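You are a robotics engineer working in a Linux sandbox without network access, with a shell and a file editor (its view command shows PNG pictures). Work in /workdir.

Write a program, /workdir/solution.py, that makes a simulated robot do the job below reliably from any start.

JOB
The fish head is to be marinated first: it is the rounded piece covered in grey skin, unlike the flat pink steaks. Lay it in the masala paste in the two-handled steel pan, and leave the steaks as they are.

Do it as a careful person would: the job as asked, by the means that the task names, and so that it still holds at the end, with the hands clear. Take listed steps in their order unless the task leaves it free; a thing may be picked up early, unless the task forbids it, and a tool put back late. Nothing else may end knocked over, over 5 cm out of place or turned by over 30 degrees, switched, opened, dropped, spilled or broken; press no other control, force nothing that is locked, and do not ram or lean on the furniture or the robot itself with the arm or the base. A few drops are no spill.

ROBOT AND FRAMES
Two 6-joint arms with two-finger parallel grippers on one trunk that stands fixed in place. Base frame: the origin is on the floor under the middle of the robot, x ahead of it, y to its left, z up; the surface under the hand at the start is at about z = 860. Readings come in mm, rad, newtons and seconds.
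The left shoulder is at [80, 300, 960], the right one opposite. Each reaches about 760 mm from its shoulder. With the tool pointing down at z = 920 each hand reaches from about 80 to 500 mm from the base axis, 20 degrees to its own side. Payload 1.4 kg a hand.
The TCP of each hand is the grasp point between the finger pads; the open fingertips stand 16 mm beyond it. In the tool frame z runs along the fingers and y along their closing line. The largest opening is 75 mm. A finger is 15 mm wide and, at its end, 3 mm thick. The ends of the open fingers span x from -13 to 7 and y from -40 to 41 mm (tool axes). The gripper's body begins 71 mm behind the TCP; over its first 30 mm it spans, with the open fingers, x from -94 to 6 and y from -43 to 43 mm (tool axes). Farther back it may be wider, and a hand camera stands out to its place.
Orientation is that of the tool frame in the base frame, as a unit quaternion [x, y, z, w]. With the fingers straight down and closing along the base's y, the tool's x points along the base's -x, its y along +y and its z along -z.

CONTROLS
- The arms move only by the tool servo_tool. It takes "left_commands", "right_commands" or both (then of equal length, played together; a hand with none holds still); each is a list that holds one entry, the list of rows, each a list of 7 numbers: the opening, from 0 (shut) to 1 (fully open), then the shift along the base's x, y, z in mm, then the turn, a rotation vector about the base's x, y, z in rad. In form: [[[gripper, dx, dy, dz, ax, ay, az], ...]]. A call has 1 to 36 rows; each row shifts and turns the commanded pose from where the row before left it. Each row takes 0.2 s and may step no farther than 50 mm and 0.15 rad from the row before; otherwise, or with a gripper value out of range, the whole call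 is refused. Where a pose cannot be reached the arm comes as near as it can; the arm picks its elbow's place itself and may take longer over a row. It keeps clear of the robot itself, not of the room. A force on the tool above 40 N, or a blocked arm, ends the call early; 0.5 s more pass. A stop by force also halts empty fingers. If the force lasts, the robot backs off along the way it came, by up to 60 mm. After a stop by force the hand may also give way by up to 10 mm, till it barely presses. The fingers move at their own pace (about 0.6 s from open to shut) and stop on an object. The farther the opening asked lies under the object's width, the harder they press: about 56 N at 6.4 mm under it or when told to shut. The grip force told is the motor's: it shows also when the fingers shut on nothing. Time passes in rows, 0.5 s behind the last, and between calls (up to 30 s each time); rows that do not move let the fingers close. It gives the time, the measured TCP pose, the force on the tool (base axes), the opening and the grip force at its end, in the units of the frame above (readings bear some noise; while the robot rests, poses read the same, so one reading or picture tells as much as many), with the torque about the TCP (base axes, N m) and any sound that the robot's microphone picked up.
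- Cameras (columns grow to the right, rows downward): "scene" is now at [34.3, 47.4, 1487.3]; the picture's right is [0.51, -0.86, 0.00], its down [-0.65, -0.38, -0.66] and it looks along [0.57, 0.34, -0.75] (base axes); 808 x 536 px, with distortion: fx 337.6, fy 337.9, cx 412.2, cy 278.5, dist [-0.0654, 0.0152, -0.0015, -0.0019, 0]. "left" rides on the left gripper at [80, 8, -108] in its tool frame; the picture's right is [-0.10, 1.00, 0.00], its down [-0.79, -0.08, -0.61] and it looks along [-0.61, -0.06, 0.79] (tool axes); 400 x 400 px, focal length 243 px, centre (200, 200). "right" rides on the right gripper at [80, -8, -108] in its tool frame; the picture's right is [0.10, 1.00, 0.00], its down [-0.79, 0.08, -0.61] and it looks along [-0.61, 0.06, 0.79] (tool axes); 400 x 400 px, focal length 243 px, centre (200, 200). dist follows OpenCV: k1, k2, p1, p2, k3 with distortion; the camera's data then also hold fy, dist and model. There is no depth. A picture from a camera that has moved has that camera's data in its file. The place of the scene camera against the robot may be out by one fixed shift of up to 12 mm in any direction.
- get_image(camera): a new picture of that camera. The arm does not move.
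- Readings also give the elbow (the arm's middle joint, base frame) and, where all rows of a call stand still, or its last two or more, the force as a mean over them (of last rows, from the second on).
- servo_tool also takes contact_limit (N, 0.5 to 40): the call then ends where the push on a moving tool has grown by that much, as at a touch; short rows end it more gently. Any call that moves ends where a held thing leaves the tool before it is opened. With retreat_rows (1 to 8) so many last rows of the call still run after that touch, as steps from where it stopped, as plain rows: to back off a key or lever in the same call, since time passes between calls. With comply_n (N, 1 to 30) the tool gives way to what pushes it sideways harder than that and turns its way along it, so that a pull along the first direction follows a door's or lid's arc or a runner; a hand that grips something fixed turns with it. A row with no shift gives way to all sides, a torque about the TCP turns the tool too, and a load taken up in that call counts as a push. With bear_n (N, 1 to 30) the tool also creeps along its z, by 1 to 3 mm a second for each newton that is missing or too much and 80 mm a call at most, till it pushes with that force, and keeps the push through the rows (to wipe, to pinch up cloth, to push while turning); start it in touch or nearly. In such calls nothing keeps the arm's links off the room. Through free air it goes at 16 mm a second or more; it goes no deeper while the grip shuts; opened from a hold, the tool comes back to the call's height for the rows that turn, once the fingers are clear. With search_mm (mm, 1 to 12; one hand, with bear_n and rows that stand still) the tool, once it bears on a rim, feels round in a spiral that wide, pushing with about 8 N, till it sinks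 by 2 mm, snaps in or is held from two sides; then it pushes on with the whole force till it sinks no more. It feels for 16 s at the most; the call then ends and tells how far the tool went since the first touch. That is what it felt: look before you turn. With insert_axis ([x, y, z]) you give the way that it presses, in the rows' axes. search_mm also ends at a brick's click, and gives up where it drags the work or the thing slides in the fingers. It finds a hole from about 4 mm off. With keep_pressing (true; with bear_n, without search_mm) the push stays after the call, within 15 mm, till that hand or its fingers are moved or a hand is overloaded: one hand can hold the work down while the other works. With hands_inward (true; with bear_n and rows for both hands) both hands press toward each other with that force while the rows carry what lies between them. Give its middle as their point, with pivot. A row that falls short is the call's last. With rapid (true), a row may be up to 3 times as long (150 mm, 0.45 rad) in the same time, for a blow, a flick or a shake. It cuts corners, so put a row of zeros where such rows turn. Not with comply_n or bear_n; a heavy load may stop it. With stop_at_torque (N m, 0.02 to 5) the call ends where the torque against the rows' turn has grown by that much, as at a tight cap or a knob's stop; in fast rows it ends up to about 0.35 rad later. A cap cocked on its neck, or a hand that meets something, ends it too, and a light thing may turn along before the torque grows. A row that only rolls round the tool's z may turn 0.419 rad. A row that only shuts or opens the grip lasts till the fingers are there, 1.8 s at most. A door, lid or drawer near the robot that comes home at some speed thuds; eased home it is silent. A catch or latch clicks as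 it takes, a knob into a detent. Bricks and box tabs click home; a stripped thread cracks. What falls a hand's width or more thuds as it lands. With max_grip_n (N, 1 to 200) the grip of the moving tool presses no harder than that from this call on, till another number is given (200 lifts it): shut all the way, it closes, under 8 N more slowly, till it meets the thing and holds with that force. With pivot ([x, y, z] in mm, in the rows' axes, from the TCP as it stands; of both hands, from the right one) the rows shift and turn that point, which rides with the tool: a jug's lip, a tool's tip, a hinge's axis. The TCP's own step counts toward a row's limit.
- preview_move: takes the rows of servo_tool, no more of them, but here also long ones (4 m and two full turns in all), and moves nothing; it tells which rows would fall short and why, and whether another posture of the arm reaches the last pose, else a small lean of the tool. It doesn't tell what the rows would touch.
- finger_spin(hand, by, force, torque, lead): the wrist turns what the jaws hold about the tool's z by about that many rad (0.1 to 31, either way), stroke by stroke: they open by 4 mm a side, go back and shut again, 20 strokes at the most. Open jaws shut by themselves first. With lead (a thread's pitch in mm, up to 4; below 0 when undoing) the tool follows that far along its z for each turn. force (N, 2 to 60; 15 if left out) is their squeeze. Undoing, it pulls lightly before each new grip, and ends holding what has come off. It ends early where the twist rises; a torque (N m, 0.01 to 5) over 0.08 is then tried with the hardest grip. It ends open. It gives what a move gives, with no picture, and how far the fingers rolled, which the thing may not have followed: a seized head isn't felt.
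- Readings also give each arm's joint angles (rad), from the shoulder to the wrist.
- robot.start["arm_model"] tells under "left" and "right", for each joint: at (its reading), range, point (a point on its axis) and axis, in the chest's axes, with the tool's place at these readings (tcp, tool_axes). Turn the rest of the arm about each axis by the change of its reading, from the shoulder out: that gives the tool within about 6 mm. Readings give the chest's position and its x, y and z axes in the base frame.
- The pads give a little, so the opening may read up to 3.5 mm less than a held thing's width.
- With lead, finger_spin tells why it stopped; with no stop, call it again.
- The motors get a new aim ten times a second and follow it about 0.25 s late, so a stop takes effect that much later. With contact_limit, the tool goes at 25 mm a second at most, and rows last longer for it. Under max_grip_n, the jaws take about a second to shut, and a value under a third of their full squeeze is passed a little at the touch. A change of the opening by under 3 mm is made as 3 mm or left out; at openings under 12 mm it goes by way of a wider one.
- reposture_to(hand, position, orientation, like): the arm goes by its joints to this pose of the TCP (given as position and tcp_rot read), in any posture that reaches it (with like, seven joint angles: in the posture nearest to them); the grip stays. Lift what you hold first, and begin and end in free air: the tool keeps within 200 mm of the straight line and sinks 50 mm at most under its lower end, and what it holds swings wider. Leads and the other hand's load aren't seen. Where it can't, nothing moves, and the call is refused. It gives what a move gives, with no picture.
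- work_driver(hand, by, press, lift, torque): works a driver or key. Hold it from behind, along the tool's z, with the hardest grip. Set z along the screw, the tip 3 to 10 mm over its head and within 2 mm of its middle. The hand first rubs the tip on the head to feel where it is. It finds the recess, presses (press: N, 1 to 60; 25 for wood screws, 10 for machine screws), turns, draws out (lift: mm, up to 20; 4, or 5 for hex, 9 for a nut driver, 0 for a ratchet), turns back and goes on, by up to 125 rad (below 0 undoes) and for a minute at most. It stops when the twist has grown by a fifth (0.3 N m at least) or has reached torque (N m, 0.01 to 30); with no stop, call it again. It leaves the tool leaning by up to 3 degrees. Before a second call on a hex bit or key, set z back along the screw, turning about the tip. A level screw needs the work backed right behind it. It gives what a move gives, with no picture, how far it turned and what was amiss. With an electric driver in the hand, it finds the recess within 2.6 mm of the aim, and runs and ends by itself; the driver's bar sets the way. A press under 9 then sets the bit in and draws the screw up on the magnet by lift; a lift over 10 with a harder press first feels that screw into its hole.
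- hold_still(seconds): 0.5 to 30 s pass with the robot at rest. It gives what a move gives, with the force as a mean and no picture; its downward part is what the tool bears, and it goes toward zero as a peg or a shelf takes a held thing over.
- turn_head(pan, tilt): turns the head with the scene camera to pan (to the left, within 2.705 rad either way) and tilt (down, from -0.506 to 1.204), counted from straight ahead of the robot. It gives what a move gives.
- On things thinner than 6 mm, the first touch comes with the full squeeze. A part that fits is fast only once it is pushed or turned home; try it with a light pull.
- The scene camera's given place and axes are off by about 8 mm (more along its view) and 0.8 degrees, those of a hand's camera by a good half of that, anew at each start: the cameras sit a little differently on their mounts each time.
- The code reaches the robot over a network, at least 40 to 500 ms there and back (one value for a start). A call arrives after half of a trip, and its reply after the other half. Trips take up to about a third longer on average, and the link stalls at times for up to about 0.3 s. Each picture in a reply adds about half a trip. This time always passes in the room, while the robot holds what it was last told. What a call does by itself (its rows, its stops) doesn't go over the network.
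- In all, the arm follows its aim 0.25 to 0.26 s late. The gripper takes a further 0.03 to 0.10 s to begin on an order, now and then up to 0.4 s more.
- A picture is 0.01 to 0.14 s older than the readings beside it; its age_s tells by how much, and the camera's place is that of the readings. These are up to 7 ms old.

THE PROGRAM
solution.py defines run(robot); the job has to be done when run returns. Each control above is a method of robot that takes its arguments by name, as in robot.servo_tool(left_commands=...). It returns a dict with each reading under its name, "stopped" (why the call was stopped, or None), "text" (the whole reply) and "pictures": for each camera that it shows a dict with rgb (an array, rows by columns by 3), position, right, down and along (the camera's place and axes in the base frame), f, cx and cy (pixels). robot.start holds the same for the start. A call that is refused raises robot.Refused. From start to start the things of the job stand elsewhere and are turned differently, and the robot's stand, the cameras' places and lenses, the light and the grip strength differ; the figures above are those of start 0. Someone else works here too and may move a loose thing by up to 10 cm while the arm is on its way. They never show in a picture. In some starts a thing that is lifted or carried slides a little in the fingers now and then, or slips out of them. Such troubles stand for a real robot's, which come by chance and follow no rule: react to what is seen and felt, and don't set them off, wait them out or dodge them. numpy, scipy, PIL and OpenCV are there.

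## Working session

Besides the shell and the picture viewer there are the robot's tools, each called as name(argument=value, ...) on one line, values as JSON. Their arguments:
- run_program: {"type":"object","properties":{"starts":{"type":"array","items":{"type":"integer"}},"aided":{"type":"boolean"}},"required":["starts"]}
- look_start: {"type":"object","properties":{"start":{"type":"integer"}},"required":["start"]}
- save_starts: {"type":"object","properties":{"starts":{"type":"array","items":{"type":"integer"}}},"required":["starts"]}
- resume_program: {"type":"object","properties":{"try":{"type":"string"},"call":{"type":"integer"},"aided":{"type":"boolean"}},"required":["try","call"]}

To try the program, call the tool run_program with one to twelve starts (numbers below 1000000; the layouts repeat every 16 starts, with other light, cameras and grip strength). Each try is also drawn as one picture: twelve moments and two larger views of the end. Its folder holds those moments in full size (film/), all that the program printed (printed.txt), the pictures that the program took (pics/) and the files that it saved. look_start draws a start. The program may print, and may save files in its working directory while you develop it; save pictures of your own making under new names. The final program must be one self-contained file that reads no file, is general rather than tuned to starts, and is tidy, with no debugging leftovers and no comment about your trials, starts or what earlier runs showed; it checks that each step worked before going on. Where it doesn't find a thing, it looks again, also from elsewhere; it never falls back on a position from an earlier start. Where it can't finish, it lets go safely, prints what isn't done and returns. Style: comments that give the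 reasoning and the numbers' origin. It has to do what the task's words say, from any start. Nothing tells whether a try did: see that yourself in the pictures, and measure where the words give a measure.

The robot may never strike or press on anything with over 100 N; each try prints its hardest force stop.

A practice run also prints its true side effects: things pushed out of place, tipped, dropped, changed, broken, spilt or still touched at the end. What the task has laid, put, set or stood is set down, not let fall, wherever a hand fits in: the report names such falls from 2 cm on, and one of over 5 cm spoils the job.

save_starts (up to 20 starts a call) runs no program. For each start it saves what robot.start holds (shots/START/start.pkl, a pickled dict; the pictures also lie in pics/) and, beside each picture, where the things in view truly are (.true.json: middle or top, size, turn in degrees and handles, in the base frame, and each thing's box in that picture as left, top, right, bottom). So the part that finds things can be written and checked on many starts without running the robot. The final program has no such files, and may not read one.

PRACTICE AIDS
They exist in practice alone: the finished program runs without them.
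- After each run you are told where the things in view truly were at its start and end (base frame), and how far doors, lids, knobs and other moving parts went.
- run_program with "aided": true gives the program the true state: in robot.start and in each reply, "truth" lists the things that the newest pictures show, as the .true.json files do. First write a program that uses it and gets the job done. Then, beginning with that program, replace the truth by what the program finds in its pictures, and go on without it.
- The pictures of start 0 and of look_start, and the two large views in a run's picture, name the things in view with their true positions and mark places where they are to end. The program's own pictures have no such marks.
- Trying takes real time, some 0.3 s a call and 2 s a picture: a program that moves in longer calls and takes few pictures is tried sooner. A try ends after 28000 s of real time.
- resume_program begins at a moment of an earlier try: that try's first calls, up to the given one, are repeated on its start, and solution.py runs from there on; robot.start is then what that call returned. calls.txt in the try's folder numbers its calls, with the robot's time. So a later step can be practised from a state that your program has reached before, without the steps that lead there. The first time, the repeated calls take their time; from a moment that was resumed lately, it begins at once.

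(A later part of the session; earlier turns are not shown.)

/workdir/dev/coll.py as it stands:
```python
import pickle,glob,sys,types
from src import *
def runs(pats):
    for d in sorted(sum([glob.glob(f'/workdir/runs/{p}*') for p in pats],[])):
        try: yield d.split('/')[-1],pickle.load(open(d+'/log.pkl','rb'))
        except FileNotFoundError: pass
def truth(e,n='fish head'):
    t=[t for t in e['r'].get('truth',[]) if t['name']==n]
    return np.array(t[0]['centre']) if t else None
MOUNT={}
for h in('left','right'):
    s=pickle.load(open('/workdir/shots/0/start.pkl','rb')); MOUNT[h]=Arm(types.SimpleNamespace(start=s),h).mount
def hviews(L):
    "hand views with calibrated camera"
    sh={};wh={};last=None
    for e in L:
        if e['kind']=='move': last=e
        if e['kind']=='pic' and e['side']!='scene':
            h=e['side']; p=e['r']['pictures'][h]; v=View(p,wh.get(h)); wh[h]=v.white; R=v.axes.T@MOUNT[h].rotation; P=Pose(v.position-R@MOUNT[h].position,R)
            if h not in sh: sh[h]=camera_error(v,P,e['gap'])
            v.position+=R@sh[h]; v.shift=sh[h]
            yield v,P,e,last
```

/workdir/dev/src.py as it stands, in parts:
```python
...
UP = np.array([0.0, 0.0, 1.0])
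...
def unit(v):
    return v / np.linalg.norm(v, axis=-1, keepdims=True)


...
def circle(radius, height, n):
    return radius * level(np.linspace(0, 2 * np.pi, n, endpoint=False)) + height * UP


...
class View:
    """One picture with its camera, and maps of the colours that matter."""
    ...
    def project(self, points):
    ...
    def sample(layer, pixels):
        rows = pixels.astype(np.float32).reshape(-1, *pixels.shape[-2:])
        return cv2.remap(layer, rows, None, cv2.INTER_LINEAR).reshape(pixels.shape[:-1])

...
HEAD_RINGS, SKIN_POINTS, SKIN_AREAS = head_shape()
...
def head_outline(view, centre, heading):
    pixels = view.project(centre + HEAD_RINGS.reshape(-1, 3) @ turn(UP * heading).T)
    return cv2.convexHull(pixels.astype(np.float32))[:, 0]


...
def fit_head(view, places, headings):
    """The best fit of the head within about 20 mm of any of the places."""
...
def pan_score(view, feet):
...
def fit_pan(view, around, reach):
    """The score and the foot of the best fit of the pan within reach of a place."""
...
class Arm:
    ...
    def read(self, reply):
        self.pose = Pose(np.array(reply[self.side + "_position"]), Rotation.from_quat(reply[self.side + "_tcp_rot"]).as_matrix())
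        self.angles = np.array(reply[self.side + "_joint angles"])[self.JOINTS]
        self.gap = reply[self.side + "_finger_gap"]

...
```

```bash
cd /workdir; cat runs/013_start72/hunt.txt runs/013_start77/hunt.txt; tail -14 runs/013_start72/log.txt | cut -c1-110; ls runs/013_start72
```

```text
1.0 45 [5.7 6.2 6.2 6.7 6.7 6.7 6.7 6.7 6.8 6.8] [0.848 1.004 0.225] [0.85  1.002 0.225]
1.0 15 [2.6 2.7 2.8 2.8 2.9 2.9 3.  3.  3.1 3.1] [0.852 0.998 0.246] [0.852 0.997 0.246]
0.8 45 [7.3 7.9 7.9 8.  8.  8.  8.  8.  8.  8. ] [0.958 0.801 0.318] [0.962 0.794 0.321]
0.8 15 [5.1 5.2 5.3 5.3 5.3 5.3 5.4 5.4 5.5 5.5] [0.969 0.78  0.342] [0.969 0.778 0.342]
0.7 45 [7.1 7.3 7.3 7.4 7.4 8.3 8.4 8.4 8.5 8.5] [1.014 0.696 0.367] [1.018 0.688 0.37 ]
0.7 15 [7.9 7.8 7.7 7.7 7.5 7.5 7.1 7.  7.  6.9] [1.026 0.67  0.386] [1.028 0.667 0.387]
0.6 45 [3.9 5.1 5.2 5.3 5.4 5.4 6.1 6.1 6.2 6.2] [1.077 0.585 0.424] [1.077 0.578 0.424]
0.6 15 [8.2 8.4 8.4 8.5 8.5 8.9 9.  9.  9.  9. ] [1.077 0.569 0.436] [1.079 0.564 0.436]
0.5 45 [13.4 10.5 -7.2 -7.3 -7.4 -7.5 -8.  -8.1 -8.2 -8.4] [1.15  0.419 0.496] [1.147 0.473 0.499]
1.0 45 [6.1 5.9 5.9 5.9 5.9 5.9 5.9 5.9 5.9 5.9] [0.848 1.    0.236] [0.85  0.998 0.236]
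1.0 15 [3.1 3.2 3.2 3.3 3.3 3.3 3.3 3.3 3.3 3.3] [0.848 1.002 0.25 ] [0.85  0.998 0.25 ]
0.8 45 [5.8 5.9 5.9 6.  6.  6.  6.1 6.1 6.1 6.1] [0.965 0.789 0.333] [0.967 0.785 0.333]
0.8 15 [4.5 4.8 4.8 4.8 4.8 4.8 4.9 4.9 4.9 4.9] [0.972 0.77  0.356] [0.974 0.768 0.356]
0.7 45 [6.9 7.1 7.1 7.1 7.  7.  7.  7.  7.  7. ] [1.028 0.668 0.389] [1.028 0.665 0.389]
0.7 15 [5.5 5.2 5.1 5.1 5.1 5.  4.8 4.8 4.7 4.7] [1.023 0.674 0.398] [1.025 0.672 0.398]
0.6 45 [6.7 7.2 7.2 7.3 7.3 7.3 7.2 7.2 7.2 7.2] [1.079 0.569 0.438] [1.08  0.564 0.438]
0.6 15 [4.7 4.8 4.9 4.9 4.9 4.9 5.  5.  5.  5. ] [1.103 0.52  0.48 ] [1.103 0.517 0.48 ]
0.5 45 [3.5 4.1 3.9 3.8 3.7 3.6 3.4 3.3 3.2 3.1] [1.194 0.344 0.559] [1.194 0.347 0.557]
0.5 15 [8.9 9.2 9.2 9.2 9.2 9.2 9.2 9.3 9.2 9.2] [1.196 0.332 0.559] [1.196 0.328 0.559]
 mv l 137 [705 235 997] err [0.5 2.7 2.9] gap 75 F [-9.5 1.0 -3.5]  
 mv l 139 [750 231 962] err [3.9 3.2 13.4] gap 75 F [-11.7 1.4 -1.1]  
 mv l 140 [750 231 962] err [2.1 2.8 10.5] gap 75 F [-12.0 1.9 -1.2]  
 mv l 141 [750 231 962] err [-2.3 3.2 -7.2] gap 75 F [-31 2.8 -7.4]  
 mv l 142 [750 231 962] err [-2.3 3.2 -7.3] gap 75 F [-31 2.1 -8.0]  
 mv l 143 [750 231 962] err [-2.3 3.2 -7.4] gap 75 F [-31 2.7 -7.9]  
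 mv l 144 [750 231 962] err [-2.3 3.2 -7.5] gap 75 F [-31 1.8 -7.7]  
 mv l 149 [750 231 962] err [-2.6 3.2 -8.1] gap 75 F [-31 3.6 -8.1]  
 mv l 150 [750 231 962] err [-2.6 3.2 -8.2] gap 75 F [-30 3.2 -6.7]  
 mv l 150 [750 231 962] err [-2.6 3.2 -8.4] gap 75 F [-30 2.8 -7.6]  
 mv l 152 [670 239 1013] err [2.8 2.9 -9.9] gap 75 F [11.7 -0.7 2.2]  
 mv l 154 [735 232 992] err [3.7 2.3 14.3] gap 75 F [-16.2 1.4 -2.4]  
 mv l 155 [750 231 962] err [2.1 2.3 3.5] gap 75 F [-17.7 2.0 -2.3]  
 mv l 156 [750 231 962] err [-6.4 3.5 -38] gap 75 F [13.5 -0.9 0.6] stopped in row 2 (left hand): the force on
calls.txt
film
film.png
hunt.txt
log.txt
pics
printed.txt
solution.py
```

```bash
cd /workdir/dev; cat > t11.py <<'E'
from coll import *
import re
np.set_printoptions(suppress=True,linewidth=200,precision=1)
tiles=[]
for d,L in runs(sys.argv[1:]):
    T=open(f'../runs/{d}/log.txt').read().split('\n'); idx={}; H=None
    for i,l in enumerate(T):
        if l.startswith('head '): H=np.array(re.search(r'\[(.*)\]',l).group(1).split(),float); hd=float(l.split()[-1]); first=True
        if l.startswith('miss') and H is not None and first: idx[int(T[i+1].split()[1])]=(H,hd); first=False
    pics=[e for e in L if e['kind']=='pic']
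    for v,P,e,last in hviews(L):
        n=[i for i,p in enumerate(pics) if p is e][0]
        if n in idx:
            H,hd=idx[n]; f=fit_head(v,H[None],[hd]); s=unit(H-v.position); a=unit(s*[1,1,0]); dd=f.centre-H
            print(d,n,'%.2f'%f.score,np.array([dd@a,dd@np.cross(UP,a),dd[2]]),'%.0f'%np.degrees(f.heading-hd),'tcp-head',P.position-f.centre, 'cam z',v.position[2]-f.centre[2])
            im=e['r']['pictures'][e['side']]['rgb'].copy()
            cv2.polylines(im,[head_outline(v,H,hd).round().astype(np.int32)],True,(255,255,0),1)
            cv2.polylines(im,[head_outline(v,f.centre,f.heading).round().astype(np.int32)],True,(0,255,0),1)
            tiles.append(im[::-1,::-1,::-1][60:340,40:360])
while len(tiles)%5: tiles.append(tiles[0]*0)
cv2.imwrite('../view/m.png',np.vstack([np.hstack(tiles[i:i+5]) for i in range(0,len(tiles),5)]))
E
python t11.py 011 012
```

```text
011_start2 5 0.37 [4.7 0.1 1.1] 7 tcp-head [-13.2   7.7   4.7] cam z 9.46925749676484
011_start49 5 0.66 [ 3.1  2.7 -3.5] -5 tcp-head [-11.1   0.4  15.7] cam z 15.850134709183294
011_start52 5 0.44 [0.7 6.3 0.5] 2 tcp-head [-23.3   1.6   7.7] cam z -1.634927875006042
012_start64 5 0.55 [ 2.8 -3.1 -6.9] -2 tcp-head [-7.7  8.2 16.3] cam z 8.854291265723873
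012_start65 5 0.55 [ 0.3  3.7 -2.9] 1 tcp-head [-8.  -1.5 11.1] cam z 14.435199971813404
012_start67 5 0.64 [ 2.3  0.7 -6.5] -7 tcp-head [-13.6   3.5  13.9] cam z 24.639474797637718
012_start69 5 0.61 [-0.4 -1.6 -5.1] -0 tcp-head [-8.7  3.2  5.3] cam z 23.062583924326987
012_start69 11 0.65 [ 4.9 -1.3 -5.9] -1 tcp-head [-15.9   6.9  15.7] cam z 35.32351370896754
012_start71 5 0.60 [ 7.2 -6.7 -6.3] -9 tcp-head [-11.7  15.4  14.9] cam z 17.002086768398385
012_start77 5 0.41 [-3.9  3.1 -0.6] 2 tcp-head [-14.6   1.5   8.9] cam z -0.7385997089771763
012_start78 5 0.55 [ 5.  -2.5 -2.7] -3 tcp-head [-13.5   8.5  11. ] cam z 10.740890923805637
012_start79 5 0.52 [  5.8  -6.7 -10.2] 1 tcp-head [-7.6 13.2 18.3] cam z 20.375424822611308
012_start81 5 0.53 [-1.1  3.5 -0.1] -8 tcp-head [-13.5   1.7   9.6] cam z 18.27767023974411
012_start84 5 0.45 [2.1 6.4 1.3] -0 tcp-head [-21.    2.1   8.2] cam z 1.6079767686076138
```

View /workdir/view/m.png

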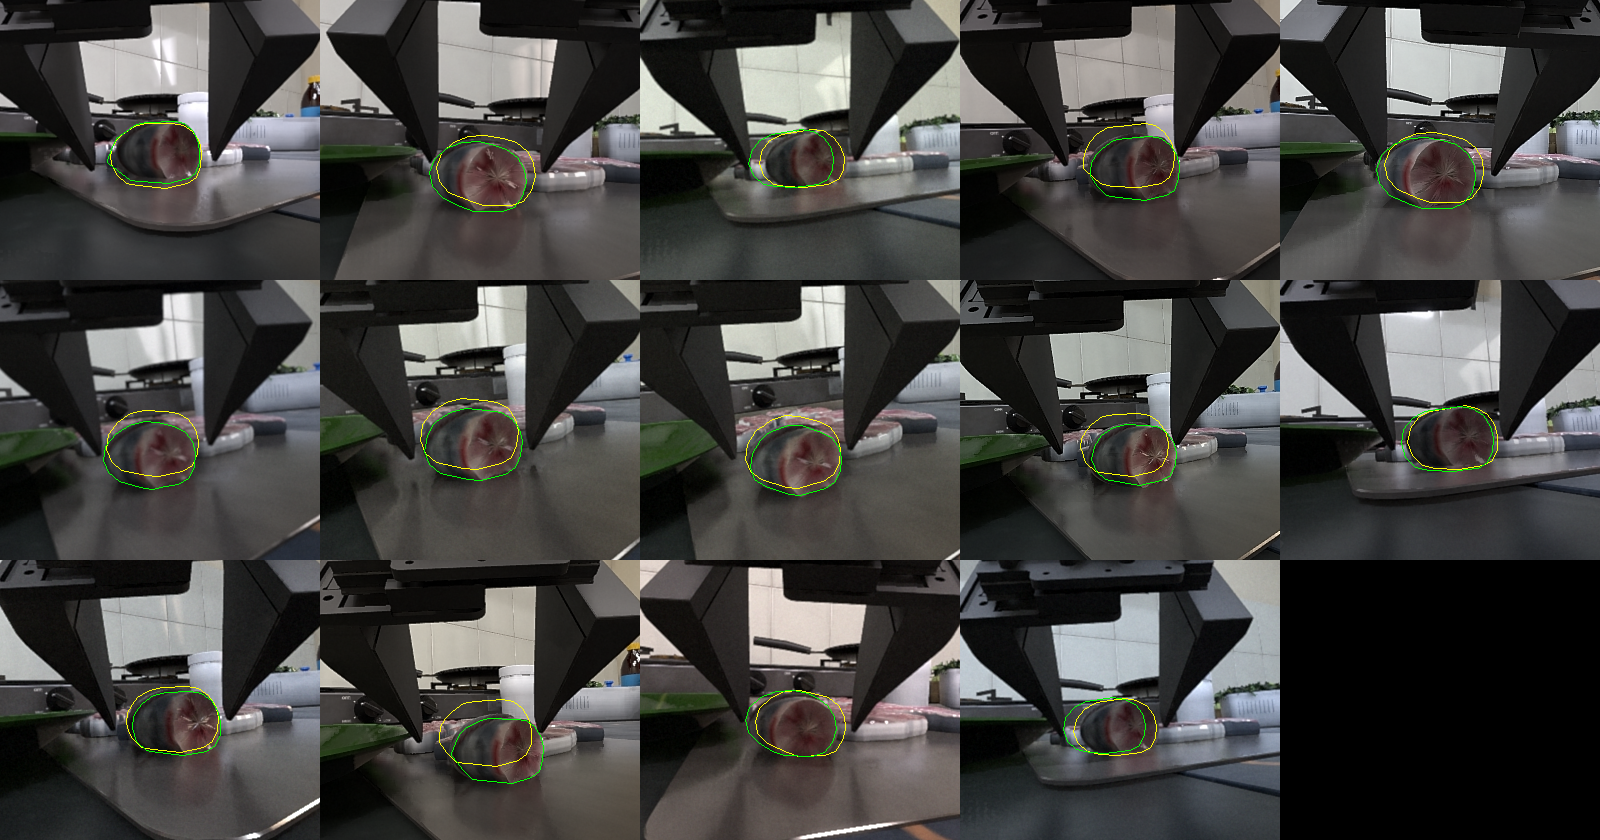

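```bash
cd /workdir/dev; cat > t12.py <<'E'
from coll import *
import re
np.set_printoptions(suppress=True,linewidth=200,precision=1)
tiles=[]
for d,L in runs(sys.argv[1:]):
    T=open(f'../runs/{d}/log.txt').read().split('\n'); idx={}; H=None
    for i,l in enumerate(T):
        if l.startswith('head '): H=np.array(re.search(r'\[(.*)\]',l).group(1).split(),float); hd=float(l.split()[-1]); first=True
        if l.startswith('miss') and H is not None and first: idx[int(T[i+1].split()[1])]=(H,hd); first=False
    pics=[e for e in L if e['kind']=='pic']
    for v,P,e,last in hviews(L):
        n=[i for i,p in enumerate(pics) if p is e][0]
        if n in idx:
            H,hd=idx[n]; s=unit(H-v.position); a=unit(s*[1,1,0]); o=[]
            im=(np.clip(e['r']['pictures'][e['side']]['rgb']/255*2,0,1)*255).astype(np.uint8)
            for k,c in ((1,None),(0.5,(255,255,0)),(0.3,(0,255,0))):
                w=View(e['r']['pictures'][e['side']],v.white*k); w.position=v.position
                f=fit_head(w,H[None],[hd]); dd=f.centre-H
                g=max(fit_head(w,(H+q)[None],[hd]).score for q in (60*np.cross(UP,a),-60*np.cross(UP,a),50*a-55*np.cross(UP,a)))
                o+=['| %.2f (%.2f)'%(f.score,g),np.array([dd@a,dd@np.cross(UP,a),dd[2]]),'%.0f'%np.degrees(f.heading-hd)]
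                if c: cv2.polylines(im,[head_outline(v,f.centre,f.heading).round().astype(np.int32)],True,c,1)
            print(d[9:],'L %.2f'%np.median(v.sample(v.light,v.project(f.centre+SKIN_POINTS*0.8))),*o)
            tiles.append(cv2.resize(im[::-1,::-1,::-1][150:310,110:290],None,fx=2,fy=2))
while len(tiles)%5: tiles.append(tiles[0]*0)
cv2.imwrite('../view/m.png',np.vstack([np.hstack(tiles[i:i+5]) for i in range(0,len(tiles),5)]))
E
python t12.py 011 012
```

```text
2 L 0.19 | 0.37 (0.40) [4.7 0.1 1.1] 7 | 0.61 (0.35) [12.2 -2.3  1.9] 0 | 0.57 (0.34) [ 6.3 -0.2  1.2] 4
49 L 0.28 | 0.66 (0.21) [ 3.1  2.7 -3.5] -5 | 0.75 (0.50) [ 3.7  2.8 -3.7] -3 | 0.78 (0.50) [ 4.6  3.1 -3.4] -1
52 L 0.20 | 0.44 (0.29) [0.7 6.3 0.5] 2 | 0.57 (0.30) [1.5 4.7 0.5] -6 | 0.69 (0.26) [ 8.5 -3.9 -1. ] -8
64 L 0.26 | 0.55 (0.39) [ 2.8 -3.1 -6.9] -2 | 0.65 (0.31) [ 5.1 -4.1 -7. ] -7 | 0.71 (0.41) [11.7 -5.  -6.1] -6
65 L 0.29 | 0.55 (0.31) [ 0.3  3.7 -2.9] 1 | 0.72 (0.36) [ 5.4  2.8 -2.6] -0 | 0.72 (0.32) [ 4.3  3.1 -2.5] 0
67 L 0.29 | 0.64 (0.55) [ 2.3  0.7 -6.5] -7 | 0.71 (0.44) [ 2.4  1.5 -6.5] -2 | 0.72 (0.36) [ 9.   0.  -6.6] -5
69 L 0.29 | 0.61 (0.28) [-0.4 -1.6 -5.1] -0 | 0.74 (0.27) [ 3.1 -2.6 -5.3] -2 | 0.76 (0.28) [ 3.4 -2.6 -5.3] -1
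69 L 0.28 | 0.65 (0.21) [ 4.9 -1.3 -5.9] -1 | 0.75 (0.24) [ 4.  -1.2 -5.6] -0 | 0.77 (0.23) [ 4.6 -1.2 -5.7] -0
71 L 0.30 | 0.60 (0.51) [ 7.2 -6.7 -6.3] -9 | 0.67 (0.36) [ 8.2 -6.4 -6.6] -5 | 0.69 (0.36) [ 9.9 -7.1 -6.6] -5
77 L 0.16 | 0.41 (0.47) [-3.9  3.1 -0.6] 2 | 0.67 (0.50) [ 5.5 -1.3  0.9] -12 | 0.71 (0.51) [ 7.  -1.2  1.1] -12
78 L 0.20 | 0.55 (0.33) [ 5.  -2.5 -2.7] -3 | 0.63 (0.49) [ 2.  -1.2 -2.3] 1 | 0.65 (0.47) [ 7.6 -3.9 -3.3] -8
79 L 0.29 | 0.52 (0.56) [  5.8  -6.7 -10.2] 1 | 0.65 (0.60) [ 14.   -8.9 -10.6] -4 | 0.67 (0.59) [ 13.7  -8.9 -10.7] -4
81 L 0.31 | 0.53 (0.32) [-1.1  3.5 -0.1] -8 | 0.68 (0.37) [ 3.8  5.8 -2.8] 7 | 0.71 (0.34) [ 9.1  2.9 -2.6] -4
84 L 0.20 | 0.45 (0.31) [2.1 6.4 1.3] -0 | 0.58 (0.29) [2.5 5.8 1.4] -2 | 0.68 (0.28) [ 8.6 -2.  -0.4] 2
```

View /workdir/view/m.png

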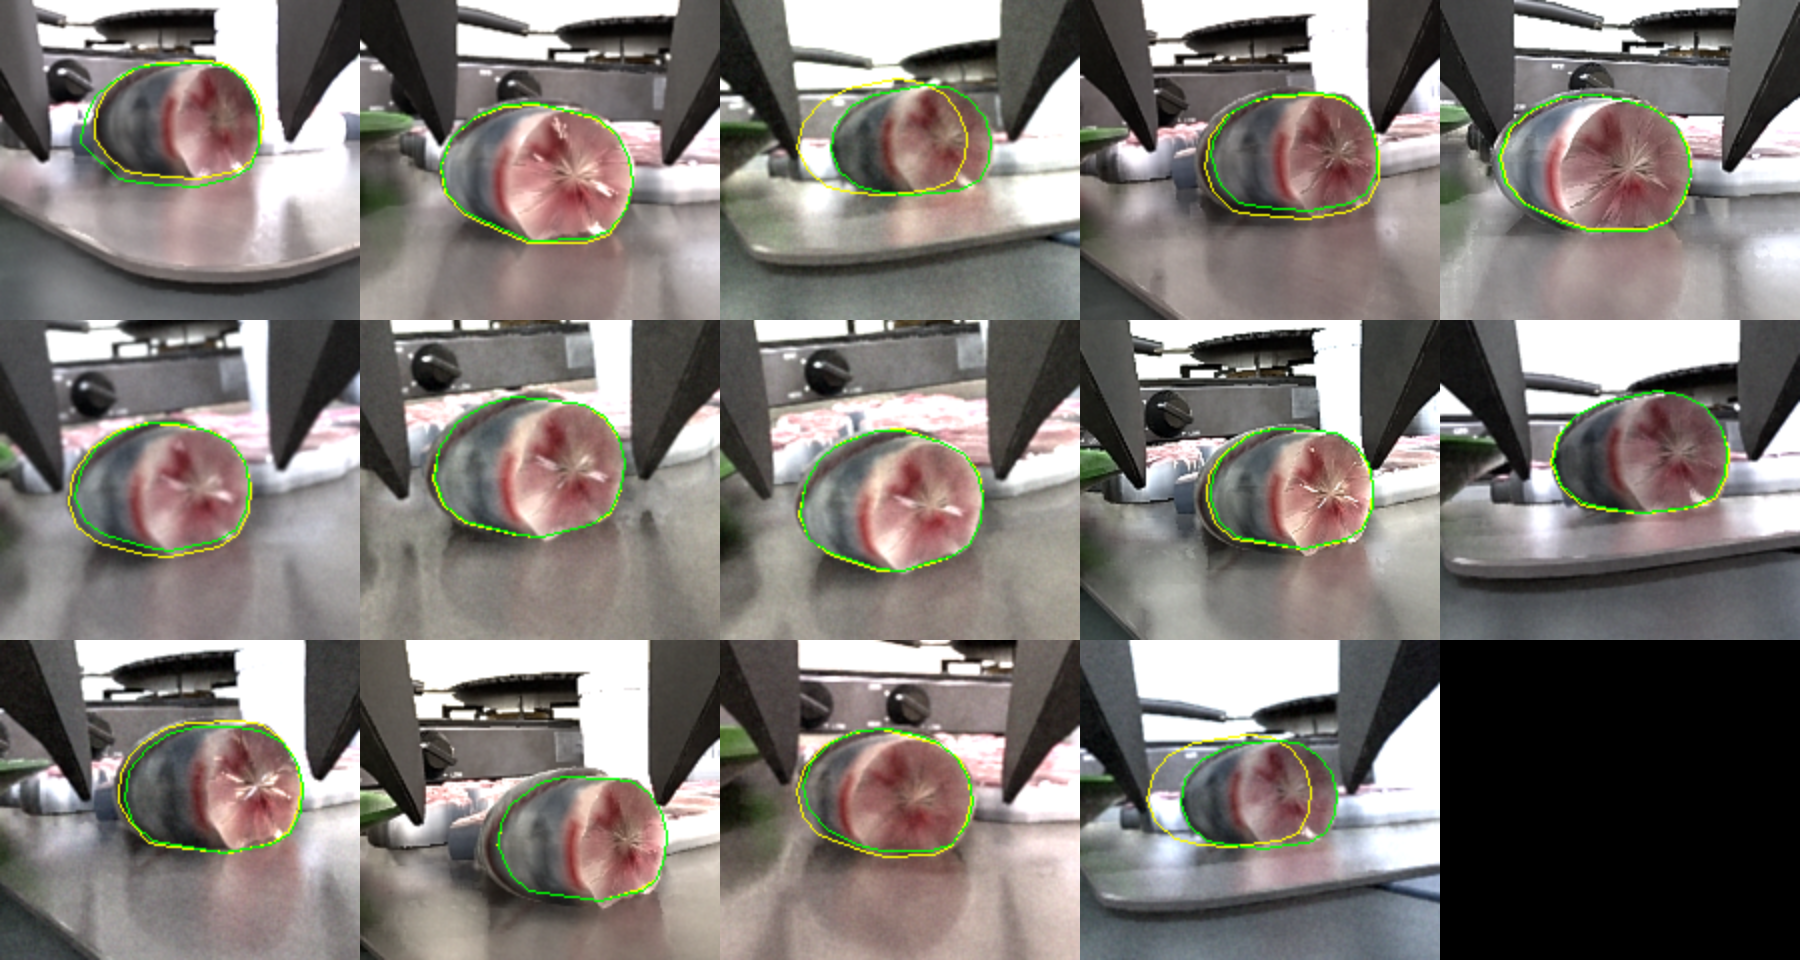

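```bash
cd /workdir/dev; cp src.py src_v1.py; cat > t13.py <<'E'
from coll import *
np.set_printoptions(suppress=True,linewidth=200,precision=0)
for d,L in runs(sys.argv[1:]):
    o=[];n=0
    for v,P,e,last in hviews(L):
        H=truth(e)
        if e['gap']<74 or H is None or n==3: break
        n+=1; f=fit_head(v,H+np.array([[0,0,-15],[0,0,15],[0,0,45.]]),[0]); s=unit(H-v.position); a=unit(s*[1,1,0])
        o.append('| L%.2f'%np.median(v.sample(v.light,v.project(f.centre+SKIN_POINTS*0.8))))
        for k in (1,0.6,0.35):
            w=View(e['r']['pictures'][e['side']],v.white*k); w.position=v.position
            g=fit_head(w,f.centre[None],[0]); o.append('%.2f%+3.0f'%(g.score,(g.centre-f.centre)@s))
    S=[e for e in L if e['kind']=='pic' and e['side']=='scene']; v0=View(S[0]['r']['pictures']['scene']); sc,ft=fit_pan(v0,np.array([550,0,860.]),600)
    for e in S[2:4]:
        v=View(e['r']['pictures']['scene']); o.append('pan %.2f/%.2f'%(pan_score(v,ft)[0],pan_score(v,ft+circle(15,0,8)).max()))
    print(d[9:].ljust(3),*o)
E
python t13.py 011 012
```

```text
2   | L0.87 0.84 +2 0.81 +1 0.81 -0 | L0.69 0.86 -1 0.83 -1 0.82 -1 | L0.50 0.78 +1 0.82 +1 0.81 +1 pan 1.02/0.35 pan 0.61/0.24
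49  | L0.61 0.94 -1 0.95 -2 0.93 -3 | L0.59 0.86 +0 0.86 +0 0.85 -0 | L0.45 0.78 +1 0.83 +0 0.82 +1 pan 1.05/0.35 pan 0.76/0.25
52  | L0.76 0.85 -2 0.82 -4 0.82 -2 | L0.79 0.83 +1 0.81 -0 0.80 +2 | L0.46 0.78 +0 0.80 -0 0.80 +2 pan 1.01/0.34 pan 0.64/0.18
64  | L0.80 0.85 +1 0.81 -1 0.82 -1 | L0.68 0.85 +0 0.83 -0 0.82 +0 | L0.45 0.82 +0 0.87 +0 0.86 -0 pan 1.02/0.34 pan 0.68/0.24
65  | L0.68 0.92 +1 0.91 -0 0.91 -1 | L0.64 0.68 +0 0.68 -0 0.67 -0 | L0.48 0.80 -0 0.83 +0 0.83 -0 pan 1.04/0.33 pan 0.70/0.21
67  | L0.78 0.86 -3 0.81 -1 0.81 -3 | L0.71 0.87 -1 0.82 -1 0.81 -0 | L0.62 0.84 +0 0.81 -1 0.81 +0 pan 1.04/0.33 pan 0.61/0.21
69  | L0.76 0.88 -0 0.84 -1 0.85 -1 | L0.68 0.89 +0 0.86 -0 0.85 -1 | L0.54 0.85 +0 0.85 -0 0.84 -0 pan 1.02/0.33 pan 1.02/0.33
71  | L0.82 0.86 +1 0.83 +1 0.83 -0 | L0.66 0.85 +0 0.83 +1 0.82 -1 | L0.62 0.90 +0 0.88 -0 0.87 -1 pan 1.05/0.31 pan 0.72/0.22
72  | L0.81 0.86 -3 0.81 -0 0.81 -2 | L0.75 0.80 +3 0.77 +3 0.77 +2 | L0.78 0.85 +2 0.81 +0 0.81 -1 pan 0.99/0.36 pan 0.99/0.35
74  | L0.78 0.86 -3 0.82 -4 0.82 -4 | L0.31 0.10 +1 0.19 +5 0.11 +0 | L0.68 0.87 -0 0.82 -1 0.81 -2 pan 1.01/0.35 pan 1.02/0.35
77  | L0.69 0.86 +1 0.81 -1 0.81 +0 | L0.61 0.84 +0 0.82 +0 0.81 -1 | L0.40 0.74 -1 0.78 +1 0.77 +2 pan 1.05/0.32 pan 0.63/0.19
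78  | L0.73 0.86 -3 0.83 -3 0.81 -1 | L0.57 0.84 +0 0.83 +1 0.81 -0 | L0.48 0.79 +0 0.83 +0 0.82 +0 pan 1.02/0.36 pan 0.69/0.24
79  | L0.76 0.88 +1 0.85 -1 0.85 -1 | L0.56 0.82 +2 0.83 +1 0.81 +1 | L0.44 0.77 +1 0.82 +0 0.80 +1 pan 1.03/0.34 pan 0.63/0.21
81  | L0.87 0.95 +1 0.93 -1 0.93 -1 | L0.73 0.84 +1 0.83 -1 0.83 -1 | L0.56 0.81 +0 0.82 +0 0.82 +0 pan 1.04/0.35 pan 0.73/0.24
84  | L0.74 0.84 +1 0.79 -0 0.79 +0 | L0.68 0.84 +1 0.79 +1 0.78 +2 | L0.43 0.78 -1 0.78 -1 0.79 -1 pan 1.01/0.34 pan 0.65/0.21
```

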